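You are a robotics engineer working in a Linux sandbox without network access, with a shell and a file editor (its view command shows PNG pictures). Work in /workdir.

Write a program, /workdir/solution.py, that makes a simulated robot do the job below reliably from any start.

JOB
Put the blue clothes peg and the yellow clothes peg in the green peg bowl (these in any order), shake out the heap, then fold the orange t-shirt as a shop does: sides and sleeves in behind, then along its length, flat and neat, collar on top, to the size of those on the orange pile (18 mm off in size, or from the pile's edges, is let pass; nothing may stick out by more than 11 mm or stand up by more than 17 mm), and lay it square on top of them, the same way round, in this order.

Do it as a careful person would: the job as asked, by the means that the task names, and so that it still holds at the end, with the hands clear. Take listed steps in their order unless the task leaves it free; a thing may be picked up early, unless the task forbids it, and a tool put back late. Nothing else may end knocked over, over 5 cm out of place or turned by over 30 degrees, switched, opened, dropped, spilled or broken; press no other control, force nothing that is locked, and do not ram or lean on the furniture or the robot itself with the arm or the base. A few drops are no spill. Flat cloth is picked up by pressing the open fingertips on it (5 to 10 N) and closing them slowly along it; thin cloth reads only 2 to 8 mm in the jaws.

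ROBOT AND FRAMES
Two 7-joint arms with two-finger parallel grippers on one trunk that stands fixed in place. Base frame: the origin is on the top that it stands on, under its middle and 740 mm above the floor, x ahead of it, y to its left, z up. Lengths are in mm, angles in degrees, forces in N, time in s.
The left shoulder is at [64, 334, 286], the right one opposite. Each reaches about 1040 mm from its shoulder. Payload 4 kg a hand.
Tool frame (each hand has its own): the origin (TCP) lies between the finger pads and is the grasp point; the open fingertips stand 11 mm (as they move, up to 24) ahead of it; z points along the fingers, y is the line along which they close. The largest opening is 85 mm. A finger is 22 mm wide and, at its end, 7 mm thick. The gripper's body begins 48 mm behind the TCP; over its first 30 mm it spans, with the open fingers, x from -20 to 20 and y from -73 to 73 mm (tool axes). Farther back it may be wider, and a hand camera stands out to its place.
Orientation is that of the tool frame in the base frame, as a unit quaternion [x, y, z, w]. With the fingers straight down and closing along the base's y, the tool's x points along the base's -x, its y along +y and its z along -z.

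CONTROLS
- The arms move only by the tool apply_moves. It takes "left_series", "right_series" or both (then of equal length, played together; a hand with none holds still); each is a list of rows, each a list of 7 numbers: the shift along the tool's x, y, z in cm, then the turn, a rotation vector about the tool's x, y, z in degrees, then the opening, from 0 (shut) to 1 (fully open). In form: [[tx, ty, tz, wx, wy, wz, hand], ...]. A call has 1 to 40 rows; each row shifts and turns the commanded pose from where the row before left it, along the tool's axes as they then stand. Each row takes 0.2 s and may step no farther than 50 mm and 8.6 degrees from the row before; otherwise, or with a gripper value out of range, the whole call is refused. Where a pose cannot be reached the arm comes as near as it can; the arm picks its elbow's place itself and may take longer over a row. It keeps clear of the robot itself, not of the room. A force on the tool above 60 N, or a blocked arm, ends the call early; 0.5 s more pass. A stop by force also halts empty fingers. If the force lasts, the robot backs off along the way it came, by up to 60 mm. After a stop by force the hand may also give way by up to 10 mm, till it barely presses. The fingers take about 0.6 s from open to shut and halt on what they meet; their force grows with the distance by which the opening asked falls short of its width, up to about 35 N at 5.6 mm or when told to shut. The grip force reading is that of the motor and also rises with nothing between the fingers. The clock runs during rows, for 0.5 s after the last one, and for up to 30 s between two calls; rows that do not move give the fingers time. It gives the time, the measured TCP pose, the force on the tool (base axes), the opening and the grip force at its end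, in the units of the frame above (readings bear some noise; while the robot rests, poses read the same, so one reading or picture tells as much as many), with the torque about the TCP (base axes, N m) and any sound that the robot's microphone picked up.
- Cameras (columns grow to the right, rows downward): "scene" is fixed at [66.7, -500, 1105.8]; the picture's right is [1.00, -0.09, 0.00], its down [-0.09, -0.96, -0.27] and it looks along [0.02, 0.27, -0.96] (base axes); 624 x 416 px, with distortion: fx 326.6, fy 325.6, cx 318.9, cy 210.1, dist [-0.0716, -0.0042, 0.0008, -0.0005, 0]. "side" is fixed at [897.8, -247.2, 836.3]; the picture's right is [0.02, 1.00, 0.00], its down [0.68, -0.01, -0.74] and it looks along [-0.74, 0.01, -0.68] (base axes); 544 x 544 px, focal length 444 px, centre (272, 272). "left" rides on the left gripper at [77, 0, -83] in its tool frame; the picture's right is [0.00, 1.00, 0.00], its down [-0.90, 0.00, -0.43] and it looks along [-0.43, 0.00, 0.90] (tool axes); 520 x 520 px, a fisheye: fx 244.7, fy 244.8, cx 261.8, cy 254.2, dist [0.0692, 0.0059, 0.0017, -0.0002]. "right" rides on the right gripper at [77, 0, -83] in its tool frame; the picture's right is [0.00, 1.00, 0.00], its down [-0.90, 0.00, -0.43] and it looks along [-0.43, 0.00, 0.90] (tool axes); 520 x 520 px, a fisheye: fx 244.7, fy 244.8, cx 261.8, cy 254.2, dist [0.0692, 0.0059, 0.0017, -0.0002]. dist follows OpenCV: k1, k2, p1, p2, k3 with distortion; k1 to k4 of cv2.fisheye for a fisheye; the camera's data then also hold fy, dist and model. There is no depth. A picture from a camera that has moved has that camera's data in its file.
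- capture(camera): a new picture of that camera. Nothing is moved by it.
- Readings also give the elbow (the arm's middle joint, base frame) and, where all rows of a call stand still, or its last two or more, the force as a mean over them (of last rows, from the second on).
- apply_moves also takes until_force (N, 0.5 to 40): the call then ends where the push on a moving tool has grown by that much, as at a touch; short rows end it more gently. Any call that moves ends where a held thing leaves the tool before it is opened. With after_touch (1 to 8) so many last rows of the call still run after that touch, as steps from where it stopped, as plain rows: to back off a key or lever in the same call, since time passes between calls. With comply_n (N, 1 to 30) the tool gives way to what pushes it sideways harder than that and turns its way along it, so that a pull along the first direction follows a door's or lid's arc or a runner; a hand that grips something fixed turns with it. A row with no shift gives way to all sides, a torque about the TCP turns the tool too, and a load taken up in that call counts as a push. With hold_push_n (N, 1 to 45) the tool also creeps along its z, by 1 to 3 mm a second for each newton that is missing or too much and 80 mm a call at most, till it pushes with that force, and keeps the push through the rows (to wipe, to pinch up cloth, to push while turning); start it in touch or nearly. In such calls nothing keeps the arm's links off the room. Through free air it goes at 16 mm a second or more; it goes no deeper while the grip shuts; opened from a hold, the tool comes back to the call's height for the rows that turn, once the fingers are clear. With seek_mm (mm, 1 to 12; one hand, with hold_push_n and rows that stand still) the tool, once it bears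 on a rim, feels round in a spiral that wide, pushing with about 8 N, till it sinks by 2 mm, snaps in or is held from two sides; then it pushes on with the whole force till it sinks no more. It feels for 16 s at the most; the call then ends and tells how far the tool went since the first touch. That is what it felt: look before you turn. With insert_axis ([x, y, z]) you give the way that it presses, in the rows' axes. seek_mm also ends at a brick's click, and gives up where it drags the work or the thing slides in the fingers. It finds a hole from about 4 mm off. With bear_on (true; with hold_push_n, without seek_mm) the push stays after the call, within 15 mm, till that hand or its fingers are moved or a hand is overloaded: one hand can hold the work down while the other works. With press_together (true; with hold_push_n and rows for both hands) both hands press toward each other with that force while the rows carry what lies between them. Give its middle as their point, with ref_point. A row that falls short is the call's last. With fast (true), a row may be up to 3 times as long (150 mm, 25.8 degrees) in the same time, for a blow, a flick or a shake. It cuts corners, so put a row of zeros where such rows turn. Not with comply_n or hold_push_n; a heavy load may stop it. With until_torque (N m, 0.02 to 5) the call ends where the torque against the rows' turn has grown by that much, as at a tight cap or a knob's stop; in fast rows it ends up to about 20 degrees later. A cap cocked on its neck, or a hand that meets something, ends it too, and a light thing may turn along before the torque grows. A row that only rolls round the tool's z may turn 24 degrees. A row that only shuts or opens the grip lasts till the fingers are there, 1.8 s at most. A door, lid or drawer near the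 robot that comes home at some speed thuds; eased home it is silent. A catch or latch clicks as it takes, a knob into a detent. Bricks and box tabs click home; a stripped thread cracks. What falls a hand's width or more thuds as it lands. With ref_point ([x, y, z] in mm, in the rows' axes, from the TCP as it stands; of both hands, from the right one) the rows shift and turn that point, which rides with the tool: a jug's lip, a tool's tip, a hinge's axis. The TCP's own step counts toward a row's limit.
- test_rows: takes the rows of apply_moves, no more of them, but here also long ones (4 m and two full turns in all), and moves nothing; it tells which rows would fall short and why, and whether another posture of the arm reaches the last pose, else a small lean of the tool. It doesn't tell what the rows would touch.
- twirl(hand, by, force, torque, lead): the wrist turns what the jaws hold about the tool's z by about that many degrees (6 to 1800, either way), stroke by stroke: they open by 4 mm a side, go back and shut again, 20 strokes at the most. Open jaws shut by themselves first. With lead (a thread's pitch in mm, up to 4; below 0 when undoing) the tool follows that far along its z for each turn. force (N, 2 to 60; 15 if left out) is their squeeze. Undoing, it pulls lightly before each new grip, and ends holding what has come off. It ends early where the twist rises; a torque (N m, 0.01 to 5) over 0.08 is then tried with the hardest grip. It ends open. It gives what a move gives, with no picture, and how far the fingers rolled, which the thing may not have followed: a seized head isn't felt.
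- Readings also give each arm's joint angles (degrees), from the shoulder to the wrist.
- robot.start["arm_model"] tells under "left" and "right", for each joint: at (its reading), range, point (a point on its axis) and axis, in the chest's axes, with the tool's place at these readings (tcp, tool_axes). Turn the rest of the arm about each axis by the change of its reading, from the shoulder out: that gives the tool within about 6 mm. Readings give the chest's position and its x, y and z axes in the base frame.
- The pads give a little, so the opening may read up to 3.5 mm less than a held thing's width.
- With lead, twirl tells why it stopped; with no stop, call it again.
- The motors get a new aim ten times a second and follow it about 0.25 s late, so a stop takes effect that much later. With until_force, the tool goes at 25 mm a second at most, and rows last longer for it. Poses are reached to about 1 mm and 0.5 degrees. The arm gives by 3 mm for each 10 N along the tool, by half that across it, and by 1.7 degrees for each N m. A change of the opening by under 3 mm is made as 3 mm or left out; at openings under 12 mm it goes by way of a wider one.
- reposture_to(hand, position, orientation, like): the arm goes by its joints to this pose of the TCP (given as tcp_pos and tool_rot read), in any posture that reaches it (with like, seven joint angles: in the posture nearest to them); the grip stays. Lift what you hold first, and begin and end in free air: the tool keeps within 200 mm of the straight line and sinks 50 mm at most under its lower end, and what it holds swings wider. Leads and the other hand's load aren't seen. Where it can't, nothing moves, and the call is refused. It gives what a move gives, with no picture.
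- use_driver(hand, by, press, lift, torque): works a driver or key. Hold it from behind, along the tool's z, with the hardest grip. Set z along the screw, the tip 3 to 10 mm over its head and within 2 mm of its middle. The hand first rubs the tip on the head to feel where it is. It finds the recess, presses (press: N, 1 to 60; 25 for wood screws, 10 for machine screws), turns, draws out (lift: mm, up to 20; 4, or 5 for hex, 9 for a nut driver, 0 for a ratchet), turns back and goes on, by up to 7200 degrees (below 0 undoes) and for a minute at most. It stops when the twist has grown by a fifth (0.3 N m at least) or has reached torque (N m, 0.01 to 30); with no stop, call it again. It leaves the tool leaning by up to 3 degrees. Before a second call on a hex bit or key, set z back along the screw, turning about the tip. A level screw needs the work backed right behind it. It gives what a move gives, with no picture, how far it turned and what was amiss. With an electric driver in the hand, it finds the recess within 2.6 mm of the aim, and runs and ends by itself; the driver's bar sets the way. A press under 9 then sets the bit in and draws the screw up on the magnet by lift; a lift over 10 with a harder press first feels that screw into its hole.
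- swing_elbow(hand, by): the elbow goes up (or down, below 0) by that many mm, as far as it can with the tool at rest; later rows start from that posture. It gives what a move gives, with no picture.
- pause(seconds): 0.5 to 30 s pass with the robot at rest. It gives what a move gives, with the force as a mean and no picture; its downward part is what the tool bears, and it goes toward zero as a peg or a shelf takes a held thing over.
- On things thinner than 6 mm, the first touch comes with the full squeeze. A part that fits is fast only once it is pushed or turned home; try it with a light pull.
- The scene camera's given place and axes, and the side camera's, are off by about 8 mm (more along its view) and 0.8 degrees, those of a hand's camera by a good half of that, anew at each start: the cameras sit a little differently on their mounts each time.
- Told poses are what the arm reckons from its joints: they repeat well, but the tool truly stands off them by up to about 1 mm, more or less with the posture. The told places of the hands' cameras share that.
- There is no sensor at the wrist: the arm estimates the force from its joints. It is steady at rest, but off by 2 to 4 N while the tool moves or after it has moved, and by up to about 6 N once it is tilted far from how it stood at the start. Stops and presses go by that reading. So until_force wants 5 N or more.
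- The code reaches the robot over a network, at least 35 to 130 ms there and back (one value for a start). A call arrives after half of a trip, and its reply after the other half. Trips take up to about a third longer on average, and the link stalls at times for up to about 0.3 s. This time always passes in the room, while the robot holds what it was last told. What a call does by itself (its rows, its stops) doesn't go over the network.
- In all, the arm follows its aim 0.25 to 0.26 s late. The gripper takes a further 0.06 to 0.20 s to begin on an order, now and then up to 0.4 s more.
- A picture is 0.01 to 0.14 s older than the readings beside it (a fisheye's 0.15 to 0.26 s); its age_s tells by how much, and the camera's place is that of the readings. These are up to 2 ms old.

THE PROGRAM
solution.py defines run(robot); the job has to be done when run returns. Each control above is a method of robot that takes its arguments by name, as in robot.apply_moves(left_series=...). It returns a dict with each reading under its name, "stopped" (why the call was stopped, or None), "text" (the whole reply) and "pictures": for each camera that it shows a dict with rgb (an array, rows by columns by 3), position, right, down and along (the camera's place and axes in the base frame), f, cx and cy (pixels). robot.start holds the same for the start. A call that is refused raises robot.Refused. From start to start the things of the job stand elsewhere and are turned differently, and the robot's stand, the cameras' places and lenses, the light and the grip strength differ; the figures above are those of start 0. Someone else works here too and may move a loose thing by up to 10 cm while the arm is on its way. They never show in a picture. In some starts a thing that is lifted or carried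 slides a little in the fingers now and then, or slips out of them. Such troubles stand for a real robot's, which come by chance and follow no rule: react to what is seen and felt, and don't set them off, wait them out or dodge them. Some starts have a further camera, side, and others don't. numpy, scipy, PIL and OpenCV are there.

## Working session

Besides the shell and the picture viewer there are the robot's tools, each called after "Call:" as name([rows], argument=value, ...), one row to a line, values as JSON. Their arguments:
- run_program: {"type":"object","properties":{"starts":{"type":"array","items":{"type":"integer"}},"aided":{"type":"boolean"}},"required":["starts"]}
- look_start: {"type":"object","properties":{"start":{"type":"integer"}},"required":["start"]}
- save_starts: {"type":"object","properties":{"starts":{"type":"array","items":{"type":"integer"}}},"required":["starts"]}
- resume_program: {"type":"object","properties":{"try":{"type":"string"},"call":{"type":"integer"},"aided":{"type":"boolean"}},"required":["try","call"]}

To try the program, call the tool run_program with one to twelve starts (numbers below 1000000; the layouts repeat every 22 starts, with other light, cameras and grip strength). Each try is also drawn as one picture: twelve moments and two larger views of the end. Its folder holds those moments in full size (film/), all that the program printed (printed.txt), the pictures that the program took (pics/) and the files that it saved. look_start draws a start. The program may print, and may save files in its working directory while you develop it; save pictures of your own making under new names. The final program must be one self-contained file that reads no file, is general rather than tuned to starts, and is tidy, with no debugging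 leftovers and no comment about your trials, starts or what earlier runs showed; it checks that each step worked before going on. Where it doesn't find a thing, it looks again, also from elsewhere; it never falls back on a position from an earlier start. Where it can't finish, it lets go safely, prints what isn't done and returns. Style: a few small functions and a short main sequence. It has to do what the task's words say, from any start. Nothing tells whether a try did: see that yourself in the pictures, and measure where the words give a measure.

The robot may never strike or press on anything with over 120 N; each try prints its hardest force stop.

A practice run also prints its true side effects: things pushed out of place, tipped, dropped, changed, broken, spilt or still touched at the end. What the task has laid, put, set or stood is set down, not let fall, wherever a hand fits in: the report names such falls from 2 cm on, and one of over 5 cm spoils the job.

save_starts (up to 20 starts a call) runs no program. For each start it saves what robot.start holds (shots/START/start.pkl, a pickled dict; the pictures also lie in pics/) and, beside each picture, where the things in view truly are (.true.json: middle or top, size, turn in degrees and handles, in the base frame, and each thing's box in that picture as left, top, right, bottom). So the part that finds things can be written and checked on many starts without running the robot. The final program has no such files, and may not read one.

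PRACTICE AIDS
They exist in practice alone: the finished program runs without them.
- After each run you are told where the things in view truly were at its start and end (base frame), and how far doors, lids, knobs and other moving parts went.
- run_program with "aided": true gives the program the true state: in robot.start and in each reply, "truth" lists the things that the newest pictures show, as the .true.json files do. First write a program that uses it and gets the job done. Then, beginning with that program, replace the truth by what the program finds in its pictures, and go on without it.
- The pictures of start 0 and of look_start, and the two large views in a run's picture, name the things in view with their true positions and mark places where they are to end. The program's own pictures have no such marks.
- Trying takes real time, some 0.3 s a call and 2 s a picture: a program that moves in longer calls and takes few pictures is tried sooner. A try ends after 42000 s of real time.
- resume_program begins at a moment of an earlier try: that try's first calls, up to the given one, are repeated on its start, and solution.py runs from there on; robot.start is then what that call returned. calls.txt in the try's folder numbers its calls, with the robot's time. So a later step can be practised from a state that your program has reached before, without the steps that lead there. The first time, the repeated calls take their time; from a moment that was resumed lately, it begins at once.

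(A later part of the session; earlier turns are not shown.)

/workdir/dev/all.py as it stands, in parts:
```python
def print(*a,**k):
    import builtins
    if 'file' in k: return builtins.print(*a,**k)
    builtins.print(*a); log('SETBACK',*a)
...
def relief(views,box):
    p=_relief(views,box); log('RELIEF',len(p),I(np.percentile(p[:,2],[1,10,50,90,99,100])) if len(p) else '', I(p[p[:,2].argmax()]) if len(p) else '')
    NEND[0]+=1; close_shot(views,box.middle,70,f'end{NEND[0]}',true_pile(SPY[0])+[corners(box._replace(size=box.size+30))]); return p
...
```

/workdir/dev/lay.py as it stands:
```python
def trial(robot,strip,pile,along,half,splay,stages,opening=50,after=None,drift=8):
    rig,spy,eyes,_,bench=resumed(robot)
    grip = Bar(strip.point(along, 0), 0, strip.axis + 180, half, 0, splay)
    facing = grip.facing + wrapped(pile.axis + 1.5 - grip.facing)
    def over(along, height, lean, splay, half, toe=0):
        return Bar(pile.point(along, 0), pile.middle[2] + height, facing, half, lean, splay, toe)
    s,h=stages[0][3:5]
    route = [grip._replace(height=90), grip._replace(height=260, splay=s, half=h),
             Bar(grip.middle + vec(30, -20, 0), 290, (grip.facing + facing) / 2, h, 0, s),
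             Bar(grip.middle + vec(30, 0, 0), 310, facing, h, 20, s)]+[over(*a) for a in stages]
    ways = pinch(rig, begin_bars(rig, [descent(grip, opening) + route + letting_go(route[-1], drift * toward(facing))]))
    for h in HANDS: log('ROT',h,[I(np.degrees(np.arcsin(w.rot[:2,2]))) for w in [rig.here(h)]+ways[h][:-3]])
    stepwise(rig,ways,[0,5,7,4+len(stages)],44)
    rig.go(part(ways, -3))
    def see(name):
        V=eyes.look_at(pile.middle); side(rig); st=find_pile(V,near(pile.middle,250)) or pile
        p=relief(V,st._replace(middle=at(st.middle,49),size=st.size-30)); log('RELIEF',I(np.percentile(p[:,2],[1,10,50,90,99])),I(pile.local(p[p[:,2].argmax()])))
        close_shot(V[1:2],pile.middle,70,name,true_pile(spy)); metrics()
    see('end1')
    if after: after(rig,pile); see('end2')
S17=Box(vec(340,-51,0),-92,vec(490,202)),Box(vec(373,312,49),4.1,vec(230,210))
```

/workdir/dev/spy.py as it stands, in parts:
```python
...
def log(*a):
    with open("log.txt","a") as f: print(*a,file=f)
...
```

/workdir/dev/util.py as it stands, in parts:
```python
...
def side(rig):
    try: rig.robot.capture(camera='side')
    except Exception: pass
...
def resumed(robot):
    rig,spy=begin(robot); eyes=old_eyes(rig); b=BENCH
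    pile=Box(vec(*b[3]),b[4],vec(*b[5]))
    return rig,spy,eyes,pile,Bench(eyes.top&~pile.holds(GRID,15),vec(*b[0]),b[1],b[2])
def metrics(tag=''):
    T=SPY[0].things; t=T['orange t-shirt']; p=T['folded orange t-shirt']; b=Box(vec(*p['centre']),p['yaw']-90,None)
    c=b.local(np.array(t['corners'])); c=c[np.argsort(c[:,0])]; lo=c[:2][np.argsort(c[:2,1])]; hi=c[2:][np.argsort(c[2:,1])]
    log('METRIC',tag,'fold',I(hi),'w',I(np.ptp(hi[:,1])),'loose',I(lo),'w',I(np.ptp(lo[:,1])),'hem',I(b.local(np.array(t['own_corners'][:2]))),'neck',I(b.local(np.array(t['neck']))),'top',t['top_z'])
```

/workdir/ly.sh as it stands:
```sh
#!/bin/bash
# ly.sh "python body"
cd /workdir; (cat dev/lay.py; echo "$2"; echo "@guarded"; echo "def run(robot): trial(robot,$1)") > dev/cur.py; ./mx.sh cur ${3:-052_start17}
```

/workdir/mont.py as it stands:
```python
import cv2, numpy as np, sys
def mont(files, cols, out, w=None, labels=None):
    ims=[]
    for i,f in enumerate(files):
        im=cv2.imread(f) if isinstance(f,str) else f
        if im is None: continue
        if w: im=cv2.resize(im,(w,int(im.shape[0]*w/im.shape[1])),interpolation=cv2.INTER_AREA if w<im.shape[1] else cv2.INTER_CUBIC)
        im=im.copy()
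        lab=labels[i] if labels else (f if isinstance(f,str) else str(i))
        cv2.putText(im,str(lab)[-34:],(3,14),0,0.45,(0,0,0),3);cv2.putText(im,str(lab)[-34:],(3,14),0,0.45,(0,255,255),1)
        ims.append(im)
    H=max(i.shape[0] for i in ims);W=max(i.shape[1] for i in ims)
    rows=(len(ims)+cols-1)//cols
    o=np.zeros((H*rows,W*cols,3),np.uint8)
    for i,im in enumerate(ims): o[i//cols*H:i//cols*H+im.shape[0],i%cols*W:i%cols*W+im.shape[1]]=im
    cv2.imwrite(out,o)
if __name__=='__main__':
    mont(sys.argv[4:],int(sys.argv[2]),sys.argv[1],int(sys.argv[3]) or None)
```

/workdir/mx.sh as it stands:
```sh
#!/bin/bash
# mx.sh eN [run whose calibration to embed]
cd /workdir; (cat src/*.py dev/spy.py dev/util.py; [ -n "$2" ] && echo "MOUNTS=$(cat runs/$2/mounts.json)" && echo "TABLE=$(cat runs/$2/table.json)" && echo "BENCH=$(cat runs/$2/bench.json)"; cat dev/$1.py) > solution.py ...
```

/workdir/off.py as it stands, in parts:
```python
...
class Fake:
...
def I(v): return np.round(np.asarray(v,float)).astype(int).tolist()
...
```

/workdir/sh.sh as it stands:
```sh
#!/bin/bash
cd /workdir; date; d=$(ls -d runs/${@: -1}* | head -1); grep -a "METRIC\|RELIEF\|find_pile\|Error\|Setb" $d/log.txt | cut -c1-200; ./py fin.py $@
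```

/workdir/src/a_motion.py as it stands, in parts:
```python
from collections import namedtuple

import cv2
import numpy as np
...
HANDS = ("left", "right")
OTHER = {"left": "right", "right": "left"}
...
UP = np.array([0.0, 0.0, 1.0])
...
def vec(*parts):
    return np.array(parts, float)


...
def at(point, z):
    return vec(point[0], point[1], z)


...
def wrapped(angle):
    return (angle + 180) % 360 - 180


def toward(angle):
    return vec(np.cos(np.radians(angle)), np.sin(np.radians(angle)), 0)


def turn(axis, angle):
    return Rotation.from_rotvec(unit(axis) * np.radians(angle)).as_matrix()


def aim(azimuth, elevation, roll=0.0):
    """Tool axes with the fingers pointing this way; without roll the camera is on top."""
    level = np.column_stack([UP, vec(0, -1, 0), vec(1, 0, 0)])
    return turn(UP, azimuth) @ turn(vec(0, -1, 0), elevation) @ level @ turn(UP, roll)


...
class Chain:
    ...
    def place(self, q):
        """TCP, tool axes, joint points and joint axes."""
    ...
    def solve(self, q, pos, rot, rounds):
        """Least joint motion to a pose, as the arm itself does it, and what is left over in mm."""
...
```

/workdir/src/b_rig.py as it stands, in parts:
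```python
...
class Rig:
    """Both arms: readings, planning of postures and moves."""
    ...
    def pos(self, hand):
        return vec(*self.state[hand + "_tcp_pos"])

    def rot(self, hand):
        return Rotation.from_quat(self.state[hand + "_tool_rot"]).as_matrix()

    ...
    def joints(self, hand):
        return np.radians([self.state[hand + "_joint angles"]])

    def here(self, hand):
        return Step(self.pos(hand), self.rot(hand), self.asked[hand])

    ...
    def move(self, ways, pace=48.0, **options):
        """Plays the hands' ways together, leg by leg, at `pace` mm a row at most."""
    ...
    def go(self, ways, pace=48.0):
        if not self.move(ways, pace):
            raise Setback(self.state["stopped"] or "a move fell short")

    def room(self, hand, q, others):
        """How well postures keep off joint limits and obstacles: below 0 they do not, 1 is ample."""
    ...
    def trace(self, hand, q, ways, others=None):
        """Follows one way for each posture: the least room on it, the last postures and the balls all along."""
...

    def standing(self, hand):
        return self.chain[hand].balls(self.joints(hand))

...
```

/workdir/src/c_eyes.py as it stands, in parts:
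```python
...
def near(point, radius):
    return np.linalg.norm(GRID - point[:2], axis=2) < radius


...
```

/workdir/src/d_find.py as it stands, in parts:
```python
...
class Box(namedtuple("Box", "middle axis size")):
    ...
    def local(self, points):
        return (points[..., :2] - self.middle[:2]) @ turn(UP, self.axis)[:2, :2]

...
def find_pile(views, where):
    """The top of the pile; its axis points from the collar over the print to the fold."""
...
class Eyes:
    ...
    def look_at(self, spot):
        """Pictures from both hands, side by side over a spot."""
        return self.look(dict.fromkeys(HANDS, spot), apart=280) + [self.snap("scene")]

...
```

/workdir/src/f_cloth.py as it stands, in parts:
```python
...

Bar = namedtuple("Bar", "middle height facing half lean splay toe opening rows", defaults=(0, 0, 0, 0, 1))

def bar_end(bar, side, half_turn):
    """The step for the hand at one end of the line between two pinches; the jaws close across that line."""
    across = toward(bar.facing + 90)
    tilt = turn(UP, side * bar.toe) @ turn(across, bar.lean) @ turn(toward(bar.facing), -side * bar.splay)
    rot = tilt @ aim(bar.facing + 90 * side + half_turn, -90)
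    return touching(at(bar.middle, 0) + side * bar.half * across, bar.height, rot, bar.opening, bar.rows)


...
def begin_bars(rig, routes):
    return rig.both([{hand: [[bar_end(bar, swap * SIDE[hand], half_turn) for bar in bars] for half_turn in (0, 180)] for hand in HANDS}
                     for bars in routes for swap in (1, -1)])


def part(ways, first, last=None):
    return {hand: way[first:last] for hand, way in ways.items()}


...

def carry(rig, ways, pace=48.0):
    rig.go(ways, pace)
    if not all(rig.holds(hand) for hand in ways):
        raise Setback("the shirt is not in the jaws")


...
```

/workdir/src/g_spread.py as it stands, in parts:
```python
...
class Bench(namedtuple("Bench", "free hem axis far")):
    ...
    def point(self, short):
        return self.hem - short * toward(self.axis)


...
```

View /workdir/pics/t.png

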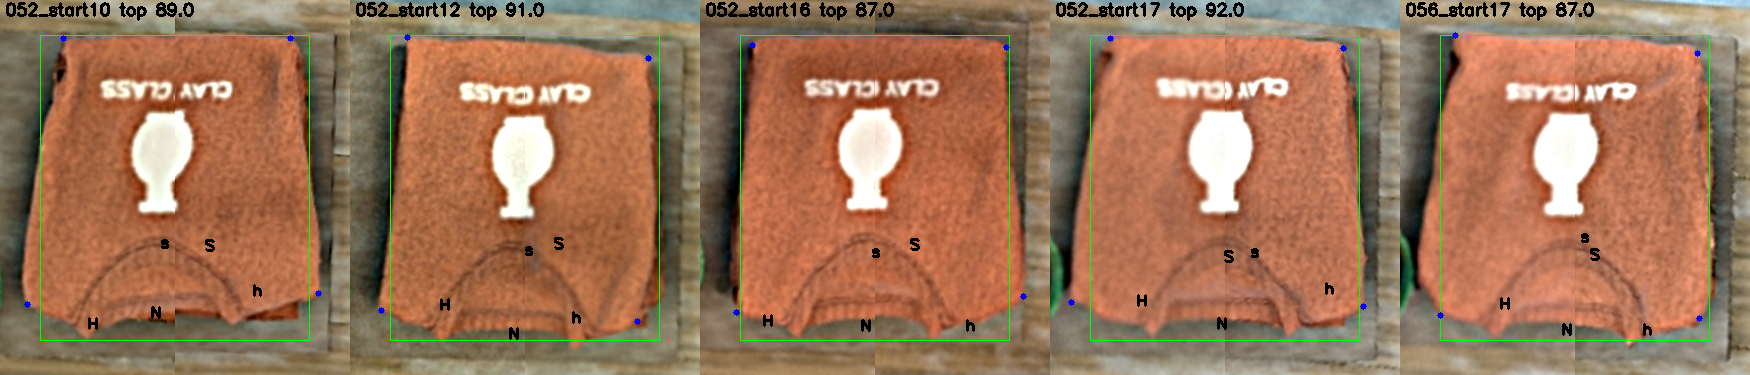

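```bash
cd /workdir && grep -a "apply\|plan" runs/057*/log.txt | cut -c1-260 | tail -14; grep -a "^8 \|^10 " runs/05[3-6]*/log.txt | cut -c1-200; cat > t18.py <<'E'
from off import *
import re
rig=Rig(Fake(17))
for f in sorted(glob.glob('runs/05[2-7]*/log.txt')):
    best=None
    for l in open(f,errors='ignore'):
        m=re.search(r'L\[[^R]*?q(\[[-\d,]*\])',l)
        if m:
            e=rig.chain['left'].place(np.radians([json.loads(m[1])]))[2][0,3]
            if best is None or e[1]>best[0][1]: best=e,l[:12]
    print(f,I(best[0]),best[1])
E
./py t18.py; python3 mont.py pics/t.png 3 620 $(ls runs/057*/film/*.png | tail -1) shots/17/pics/000_side.png shots/17/pics/000_left.png
```

```text
   plan left room 1.00 way [] of 2 cpu 0.18
   plan right room 0.48 way [] of 2 cpu 0.21
   plan left room 0.48 way [] of 2 cpu 0.23
   plan right room 0.48 way [] of 2 cpu 0.22
   plan left room 1.00 way [] of 2 cpu 0.18
   plan right room -15.56 way [] of 2 cpu 0.22
1 [384|4] apply   R[400,-64,191] o49.6 F[0,0,0] q[20,35,-18,85,-1,76,-38]
3 [390|8] apply   L[281,-59,190] o50.4 F[1,-2,1] q[58,23,-19,105,32,51,-94]
4 [391|9] apply   L[280,-60,90] o50.4 F[0,-1,0] q[63,33,-12,112,42,37,-106] R[398,-64,90] o49.6 F[2,0,1] q[20,43,-18,91,2,62,-38]
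5 [392|14] apply   L[282,-59,29] o50.4 F[0,-2,-1] q[66,40,-7,114,50,28,-115] R[399,-64,29] o50.0 F[0,1,1] q[21,49,-16,93,3,53,-38]
6 [393|21] apply   L[282,-60,27] o50.8 F[0,-1,2] q[67,41,-7,114,50,28,-115] R[399,-64,27] o50.0 F[1,1,6] q[21,49,-16,94,3,53,-38]
7 [394|33] apply   L[282,-61,26] o49.6 F[1,-2,8] q[67,41,-7,114,50,28,-116] R[399,-64,27] o50.0 F[1,0,8] q[21,49,-16,94,3,53,-38]
8 [396|55] apply   L[282,-60,29] o5.6 F[0,0,11] q[67,40,-6,114,50,28,-116] R[400,-64,30] o8.0 F[2,0,9] q[21,49,-16,94,3,53,-38]
9 [402|141] apply  stopped in row 26 (left hand): the arm was blocked (upper arm on something outside); the c L[241,342,316] o4.0 F[0,-1,0] q[-88,43,-100,108,7,92,59] R[249,222,315] o6.8 F[2,1,2] q[45,36,-12,68,-33,76,-138]
runs/053_start17/log.txt:8 [401|155] apply   L[265,372,319] o6.0 F[0,-2,0] q[-61,11,-32,104,-12,96,109] R[276,236,319] o6.0 F[2,0,2] q[42,36,-12,70,-38,71,-135]
runs/053_start17/log.txt:10 [404|199] apply   L[413,385,156] o6.0 F[0,-2,-1] q[-45,43,-29,94,-7,76,101] R[424,248,155] o6.0 F[2,0,2] q[38,56,-9,58,-34,66,-121]
runs/054_start17/log.txt:8 [395|38] apply   L[278,-50,27] o48.8 F[0,-1,4] q[77,40,8,117,34,21,-101] R[401,-53,27] o50.4 F[0,0,9] q[22,50,-16,91,3,54,-38]
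runs/054_start17/log.txt:10 [404|162] apply   L[252,368,313] o7.2 F[0,-2,-2] q[-52,10,-28,105,-8,96,105] R[265,239,308] o6.0 F[2,0,1] q[48,41,-10,58,-30,82,-143]
runs/055_start17/log.txt:8 [400|132] apply   L[233,387,314] o4.4 F[0,-1,1] q[-63,11,-36,106,-5,97,107] R[246,218,308] o5.2 F[3,0,2] q[47,37,-12,65,-30,79,-142]
runs/055_start17/log.txt:10 [402|159] apply   L[373,397,230] o4.4 F[1,0,-1] q[-45,37,-36,90,1,91,89] R[385,228,229] o5.2 F[3,1,3] q[40,56,-9,43,-28,88,-136]
runs/056_start17/log.txt:8 [400|120] captu side 
runs/056_start17/log.txt:10 [403|152] captu side 
runs/052_start10/log.txt [325, 510, 559] 368 [725|549
runs/052_start12/log.txt [328, 498, 564] 214 [398|311
runs/052_start14/log.txt [285, 500, 598] 397 [645|412
runs/052_start15/log.txt [13, 353, 703] 95 [158|152]
runs/052_start16/log.txt [304, 496, 586] 471 [927|663
runs/052_start17/log.txt [328, 505, 559] 215 [405|317
runs/053_start17/log.txt [257, 536, 596] 10 [404|199]
runs/054_start17/log.txt [324, 502, 564] 14 [407|231]
runs/055_start17/log.txt [232, 512, 624] 10 [402|159]
runs/056_start17/log.txt [217, 578, 587] 9 [403|150] 
runs/057_start17/log.txt [57, 613, 598] 9 [402|141] 
```

View /workdir/pics/t.png

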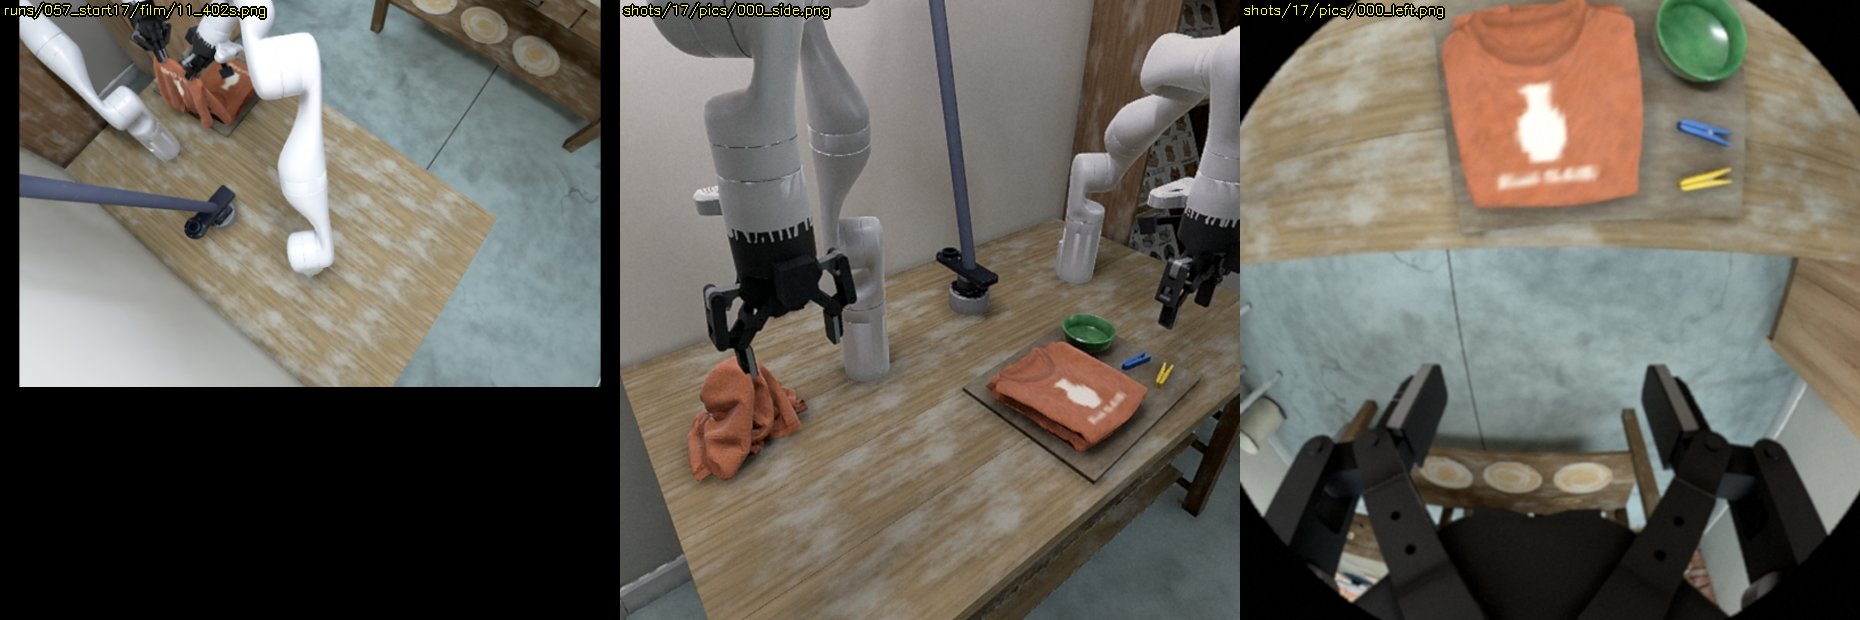

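```bash
cd /workdir && cat dev/lay.py > dev/e23.py && cat >> dev/e23.py <<'E'
@guarded
def run(robot):
    rig,spy,eyes,_,bench=resumed(robot); strip,pile=S17
    grip = Bar(strip.point(11, 0), 0, strip.axis + 180, 52, 0, 18)
    facing = grip.facing + wrapped(pile.axis +1.5 - grip.facing); s=27;h=52
    route = [grip._replace(height=90), grip._replace(height=260, splay=s, half=h),
             Bar(grip.middle + vec(30, -20, 0), 290, (grip.facing + facing) / 2, h, 0, s),
             Bar(grip.middle + vec(30, 0, 0), 310, facing, h, 20, s),Bar(pile.point(-145,0),299,facing,h,30,s)]
    ways=begin_bars(rig,[[grip._replace(height=170)]+route])
    rig.go(part(ways,0,1))
    rec=[]
    class R:
        def apply_moves(s,**k): rec.append(k); return rig.state
    rig.robot=R(); rig.move(part(ways,1),44); rig.robot=spy
    k=rec[0]
    for i in range(len(k['left_series'])):
        q={h:rig.joints(h) for h in HANDS}
        rig.state=spy.apply_moves(**{n:r[i:i+1] for n,r in k.items()})
        log('DEV',i,*[(I(np.degrees(rig.joints(h)[0])),I(np.degrees(rig.joints(h)-rig.chain[h].solve(q[h],rig.pos(h),rig.rot(h),6)[0])[0,2])) for h in HANDS],I(rig.state['left_elbow']),round(rig.room('left',rig.joints('left'),rig.standing('right'))[0][0],2))
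        if rig.state['left_elbow'][1]>540: break
E
./mx.sh e23 052_start17
```

```text
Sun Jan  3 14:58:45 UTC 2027
```

Call:
resume_program(try="052_start17", call=206, aided=true)

```text
start 17: the program ran to its end; ended at 407 s after 22 calls; force stops 0; side effects: pile board was pushed out of place; picture: runs/058_start17/film.png
truly, at the start (base frame, mm): blue clothes peg middle [397.0, 112.0, 20.0], turned 83.0 degrees; green peg bowl middle [287.0, 91.0, 32.0], turned 6.0 degrees; yellow clothes peg middle [457.0, 117.0, 20.0], turned 107.0 degrees; orange t-shirt middle [71.0, -594.0, 35.0], its own corners (two of the hem, then the upper outer ends) [[143.0, -629.0, 2.0], [65.0, -618.0, 2.0], [93.0, -496.0, 1.0], [100.0, -684.0, 3.0]], the middle of its top edge [4.0, -512.0, 2.0], 18% lying open; folded orange t-shirt middle [378.0, -83.0, 43.0], turned 96.0 degrees; folded orange t-shirt middle [373.0, -89.0, 22.0], turned 93.0 degrees; shirt board middle [367.0, -16.0, 6.0], turned 95.0 degrees
truly, at the end (base frame, mm): blue clothes peg middle [268.0, 487.0, 28.0], turned 91.0 degrees; green peg bowl middle [281.0, 487.0, 32.0], turned 5.0 degrees; yellow clothes peg middle [289.0, 487.0, 26.0], turned 91.0 degrees; orange t-shirt middle [337.0, -71.0, 7.0], its own corners (two of the hem, then the upper outer ends) [[389.0, 188.0, 2.0], [308.0, 168.0, 9.0], [370.0, -194.0, 7.0], [324.0, -177.0, 17.0]], the middle of its top edge [336.0, -288.0, 2.0], 53% lying open; folded orange t-shirt middle [371.0, 312.0, 43.0], turned 95.0 degrees; folded orange t-shirt middle [366.0, 305.0, 22.0], turned 92.0 degrees; shirt board middle [362.0, 379.0, 6.0], turned 93.0 degrees
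```

```bash
cd /workdir && grep -a "DEV\|Err\|Setb" runs/058*/log.txt | sed 's/, /,/g'; grep -a "^9 " runs/057*/texts.txt | cut -c1-600;  grep -a -h -i "elbow" runs/05*/texts.txt | cut -c1-300 | head -3
```

```text
DEV 0 ([60,27,-19,109,40,48,-103],0) ([19,39,-19,86,0,72,-38],0) [160,170,662] 0.76
DEV 1 ([60,23,-20,106,38,53,-100],0) ([19,37,-20,82,-1,79,-38],0) [145,193,674] 0.93
DEV 2 ([61,20,-21,103,37,59,-98],0) ([19,35,-20,77,-2,87,-38],0) [131,211,683] 1.13
DEV 3 ([62,17,-21,100,36,65,-96],0) ([18,34,-20,71,-3,95,-39],0) [120,228,690] 1.33
DEV 4 ([58,14,-22,102,36,60,-86],0) ([16,32,-18,72,-7,94,-42],0) [116,251,695] 1.25
DEV 5 ([49,11,-29,104,35,56,-76],-5) ([13,30,-17,75,-10,93,-46],0) [117,273,699] 1.22
DEV 6 ([37,10,-37,106,32,51,-63],-7) ([10,29,-15,77,-13,92,-50],0) [116,295,701] 1.27
DEV 7 ([25,8,-44,107,28,47,-49],-6) ([8,27,-13,79,-16,90,-54],0) [114,312,703] 1.37
DEV 8 ([12,8,-53,107,22,44,-32],-7) ([6,24,-12,82,-18,89,-57],0) [113,327,703] 1.52
DEV 9 ([-3,9,-62,107,12,43,-14],-5) ([6,24,-10,82,-20,89,-64],0) [120,342,702] 1.43
DEV 10 ([-15,14,-71,104,8,46,-2],-5) ([6,23,-9,84,-22,90,-70],0) [152,364,695] 1.35
DEV 11 ([-19,20,-74,102,6,50,8],0) ([6,22,-7,84,-23,90,-76],0) [188,385,683] 1.28
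DEV 12 ([-20,26,-76,98,7,55,15],0) ([7,22,-6,85,-25,90,-82],0) [227,403,665] 1.25
DEV 13 ([-20,33,-77,94,7,61,21],0) ([7,20,-5,87,-26,90,-89],0) [264,417,644] 1.25
DEV 14 ([-19,38,-78,88,8,68,27],0) ([7,20,-3,88,-28,90,-96],0) [300,424,619] 1.29
DEV 15 ([-28,38,-82,93,6,68,30],-1) ([12,19,-5,89,-29,88,-101],0) [278,458,622] 0.98
DEV 16 ([-38,37,-87,98,5,69,33],0) ([16,20,-7,88,-30,85,-106],0) [249,490,626] 0.37
DEV 17 ([-46,37,-91,102,4,71,36],0) ([21,21,-8,88,-31,83,-111],0) [222,518,626] -0.38
DEV 18 ([-55,38,-95,104,4,74,38],-1) ([25,23,-9,86,-32,81,-116],0) [197,548,619] -1.33
9 apply_moves ["left joints allow a turn about the tool's z of: [200.0, -280.0]", "right joints allow a turn about the tool's z of: [40.0, -360.0]", 'the left upper arm leant on something, up to 53 N', 'hardest press of base, trunk or arm so far: 48 N', 'stops so far: 1', 'stopped in row 26 (left hand): the arm was blocked (upper arm on something outside); the commanded pose is now the measured one']
```

```bash
cd /workdir && python3 - <<'E'
p='src/b_rig.py'; s=open(p).read()
s=s.replace('''    def standing(self, hand):''','''    def mind_elbows(self, ways):
        """Raises an elbow that has drifted to where it would not get through these ways."""
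        ways = {h: [self.here(h)] + way for h, way in ways.items()}
        tracks = {h: self.trace(h, self.joints(h), [way])[2][0] for h, way in ways.items()}
        for hand, way in ways.items():
            if self.trace(hand, self.joints(hand), [way], tracks.get(OTHER[hand]))[0][0] < -0.15:
                with suppress(self.robot.Refused):
                    self.state = self.robot.swing_elbow(hand=hand, by=150)

    def standing(self, hand):''')
open(p,'w').write(s)
p='src/a_motion.py'; s=open(p).read()
s=s.replace("from collections import namedtuple\n","from collections import namedtuple\nfrom contextlib import suppress\n"); open(p,'w').write(s)
p='src/f_cloth.py'; s=open(p).read()
s=s.replace("def carry(rig, ways, pace=48.0):\n","def carry(rig, ways, pace=48.0):\n    rig.mind_elbows(ways)\n"); open(p,'w').write(s)
p='dev/lay.py'; s=open(p).read()
s=s.replace("grip._replace(height=260, splay=s, half=h)","grip._replace(middle=grip.middle + vec(40, -20, 0), height=260, splay=s, half=h)").replace("vec(30, -20, 0), 290","vec(120, -40, 0), 290").replace("vec(30, 0, 0), 310","vec(70, 0, 0), 310")
s=s.replace("[0,5,7,4+len(stages)]","[0,4,4+len(stages)]").replace("    for h in HANDS: log('ROT'","    if 0: log('ROT'")
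open(p,'w').write(s)
E
./ly.sh "*S17,11,52,18,[(-145,250,30,27,52),(-70,226,30,27,52,3),(-5,160,30,24,52,8),(42,95,25,20,52,12),(84,44,20,12,54,10),(100,20,20,12,55)]"
```

```text
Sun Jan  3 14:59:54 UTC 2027
```

Call:
resume_program(try="052_start17", call=206, aided=true)

```text
start 17: the program ran to its end; ended at 418 s after 20 calls; force stops 0; side effects: pile board was pushed out of place; picture: runs/059_start17/film.png
truly, at the start (base frame, mm): blue clothes peg middle [397.0, 112.0, 20.0], turned 83.0 degrees; green peg bowl middle [287.0, 91.0, 32.0], turned 6.0 degrees; yellow clothes peg middle [457.0, 117.0, 20.0], turned 107.0 degrees; orange t-shirt middle [71.0, -594.0, 35.0], its own corners (two of the hem, then the upper outer ends) [[143.0, -629.0, 2.0], [65.0, -618.0, 2.0], [93.0, -496.0, 1.0], [100.0, -684.0, 3.0]], the middle of its top edge [4.0, -512.0, 2.0], 18% lying open; folded orange t-shirt middle [378.0, -83.0, 43.0], turned 96.0 degrees; folded orange t-shirt middle [373.0, -89.0, 22.0], turned 93.0 degrees; shirt board middle [367.0, -16.0, 6.0], turned 95.0 degrees
truly, at the end (base frame, mm): blue clothes peg middle [268.0, 487.0, 28.0], turned 91.0 degrees; green peg bowl middle [281.0, 487.0, 32.0], turned 5.0 degrees; yellow clothes peg middle [289.0, 487.0, 26.0], turned 91.0 degrees; orange t-shirt middle [376.0, 315.0, 66.0], its own corners (two of the hem, then the upper outer ends) [[248.0, 239.0, 61.0], [274.0, 361.0, 67.0], [310.0, 314.0, 62.0], [343.0, 296.0, 58.0]], the middle of its top edge [270.0, 297.0, 73.0], 28% lying open; folded orange t-shirt middle [371.0, 312.0, 43.0], turned 95.0 degrees; folded orange t-shirt middle [366.0, 305.0, 22.0], turned 92.0 degrees; shirt board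 middle [362.0, 379.0, 6.0], turned 93.0 degrees
```

```bash
cd /workdir && grep -a "apply\|swing" runs/059*/log.txt | sed 's/F\[[^]]*\]//g' | cut -c1-170 | tail -6 | head -4; ./sh.sh 056 059
```

```text
8 [398|99] apply   L[412,0,328] o4.8  q[-14,39,-69,81,5,71,33] R[423,-124,328] o6.0  q[6,25,-4,80,-27,92,-96]
10 [401|134] swing   L[411,0,327] o4.8  q[15,24,-11,82,-29,78,61]
11 [406|201] apply   L[474,379,92] o4.8  q[-9,44,8,88,-15,70,106] R[485,254,90] o6.0  q[37,69,-8,40,-30,72,-120]
13 [409|222] apply   L[490,382,268] o50.0  q[-9,35,9,70,-13,97,100] R[495,258,266] o50.4  q[46,50,0,43,-20,71,-124]
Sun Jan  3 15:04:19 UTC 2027
   > find_pile [374, 317, 79] ax1.6 [228, 219]
RELIEF [72, 73, 79, 88, 94] [32, 89]
METRIC  fold [[109, -97], [116, 85]] w 182 loose [[-130, -89], [-88, 122]] w 211 hem [[-129, -62], [-92, 57]] neck [-102, -6] top 94.0
```

View /workdir/pics/t.png

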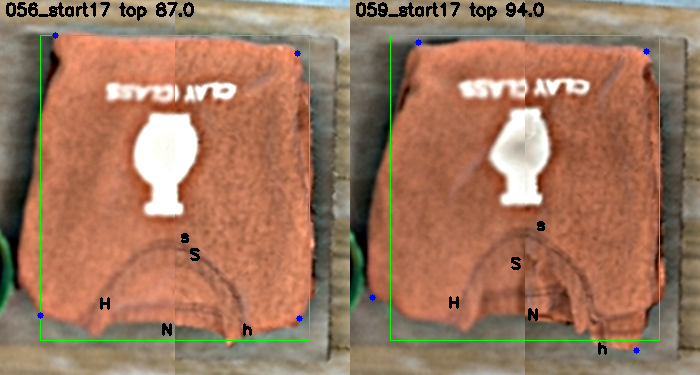

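```bash
cd /workdir && tail -2 runs/056*/calls.txt | cut -c1-100; head -2 runs/056*/calls.txt | cut -c1-200; python3 - <<'E'
p='src/f_cloth.py'; s=open(p).read()
s=s.replace('"middle height facing half lean splay toe opening rows", defaults=(0, 0, 0, 0, 1)','"middle height facing half lean splay opening rows", defaults=(0, 0, 0, 1)')
s=s.replace('''    tilt = turn(UP, side * bar.toe) @ turn(across, bar.lean) @ turn(toward(bar.facing), -side * bar.splay)
    rot = tilt @ aim(bar.facing + 90 * side + half_turn, -90)
''','''    rot = turn(across, bar.lean) @ turn(toward(bar.facing), -side * bar.splay) @ aim(bar.facing + 90 * side + half_turn, -90)
''')
open(p,'w').write(s)
p='dev/lay.py'; s=open(p).read()
s=s.replace(", half, toe=0):",", half):").replace(", splay, toe)",", splay)")
a=s.index("    def see(name):"); b=s.index("    see('end1')")
s='''
def see(rig,eyes,pile):
    V=eyes.look_at(pile.middle); side(rig); st=find_pile(V,near(pile.middle,250)) or pile
    p=relief(V,st._replace(middle=at(st.middle,49),size=st.size-30)); log('RELIEF',I(np.percentile(p[:,2],[1,10,50,90,99])),I(pile.local(p[p[:,2].argmax()])))
    metrics(); return V
def squeeze(rig,pile,a,c,half,splay,z=10,opening=45):
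    b=Bar(pile.point(a,c),pile.middle[2]+z,pile.axis,140,0,splay,opening)
    ways=begin_bars(rig,[[b._replace(height=200),b,b._replace(half=half),b._replace(half=half),b._replace(half=half+25,height=b.height+25),b._replace(height=200)]])
    rig.go(part(ways,0,1)); rig.go(part(ways,1,3),12); side(rig); rig.go(part(ways,3),30)
'''+s[:a]+"    see(rig,eyes,pile)\n    if after: after(rig,pile); see(rig,eyes,pile)\n"+s[s.index("S17="):]
open(p,'w').write(s)
E
(cat dev/lay.py; cat <<'E'
@guarded
def run(robot):
    rig,spy,eyes,_,bench=resumed(robot); pile=S17[1]
    squeeze(rig,pile,-58,3,98,10); see(rig,eyes,pile)
E
) > dev/cur.py; ./mx.sh cur 052_start17
```

```text
226 420.3 s capture
227 420.4 s capture
1 3.9 s apply_moves
2 8.2 s apply_moves
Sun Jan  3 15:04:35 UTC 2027
```

Call:
resume_program(try="056_start17", call=227, aided=true)

```text
start 17: the program ran to its end; ended at 444 s after 14 calls; force stops 0; side effects: pile board was pushed out of place; picture: runs/060_start17/film.png
truly, at the start (base frame, mm): blue clothes peg middle [397.0, 112.0, 20.0], turned 83.0 degrees; green peg bowl middle [287.0, 91.0, 32.0], turned 6.0 degrees; yellow clothes peg middle [457.0, 117.0, 20.0], turned 107.0 degrees; orange t-shirt middle [71.0, -594.0, 35.0], its own corners (two of the hem, then the upper outer ends) [[143.0, -629.0, 2.0], [65.0, -618.0, 2.0], [93.0, -496.0, 1.0], [100.0, -684.0, 3.0]], the middle of its top edge [4.0, -512.0, 2.0], 18% lying open; folded orange t-shirt middle [378.0, -83.0, 43.0], turned 96.0 degrees; folded orange t-shirt middle [373.0, -89.0, 22.0], turned 93.0 degrees; shirt board middle [367.0, -16.0, 6.0], turned 95.0 degrees
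truly, at the end (base frame, mm): blue clothes peg middle [268.0, 487.0, 28.0], turned 91.0 degrees; green peg bowl middle [281.0, 487.0, 32.0], turned 5.0 degrees; yellow clothes peg middle [289.0, 487.0, 26.0], turned 91.0 degrees; orange t-shirt middle [377.0, 314.0, 67.0], its own corners (two of the hem, then the upper outer ends) [[263.0, 248.0, 58.0], [274.0, 355.0, 69.0], [321.0, 293.0, 59.0], [334.0, 300.0, 58.0]], the middle of its top edge [256.0, 309.0, 55.0], 28% lying open; folded orange t-shirt middle [371.0, 312.0, 43.0], turned 95.0 degrees; folded orange t-shirt middle [366.0, 305.0, 22.0], turned 92.0 degrees; shirt board middle [362.0, 379.0, 6.0], turned 93.0 degrees
```

```bash
cd /workdir && grep -a " T " runs/060*/log.txt | cut -c7-170; ./sh.sh 056 060; python3 - <<'E'
import glob,cv2,numpy as np
S=[cv2.resize(cv2.imread(f)[200:360,380:544],(384,375),interpolation=cv2.INTER_CUBIC) for f in sorted(glob.glob('runs/060*/pics/*_side.png'))]
cv2.imwrite('pics/t.png',np.hstack([cv2.imread('pics/t.png')]+S[-2:]))
E
```

```text
T [[263,244,58],[274,360,70],[319,292,60],[333,300,58]] neck [257,309,55] open 0.29 top 87.0 C[[486,224],[484,418],[260,410],[275,204]]
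T [[262,250,59],[276,353,71],[321,293,59],[334,300,58]] neck [256,309,55] open 0.26 top 93.0 C[[485,223],[483,418],[261,399],[275,209]]
T [[263,248,58],[274,355,69],[321,293,59],[334,300,58]] neck [256,309,55] open 0.28 top 89.0 C[[485,223],[483,418],[259,405],[272,208]]
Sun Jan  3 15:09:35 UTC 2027
   > find_pile [374, 315, 79] ax2.7 [234, 214]
RELIEF [61, 72, 80, 88, 92] [-27, 92]
METRIC  fold [[106, -99], [121, 96]] w 194 loose [[-108, -95], [-103, 102]] w 197 hem [[-113, -54], [-93, 51]] neck [-115, 7] top 89.0
```

View /workdir/pics/t.png

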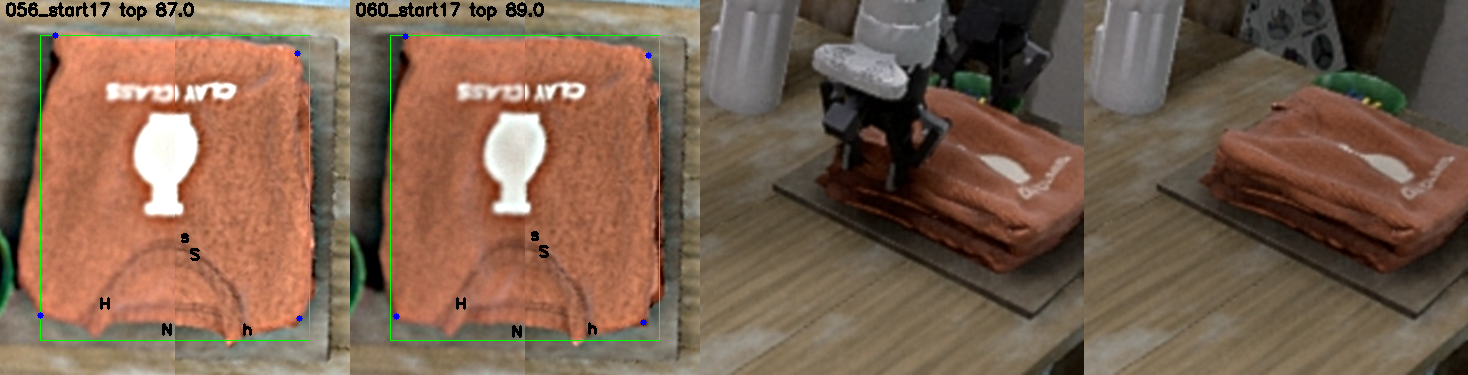

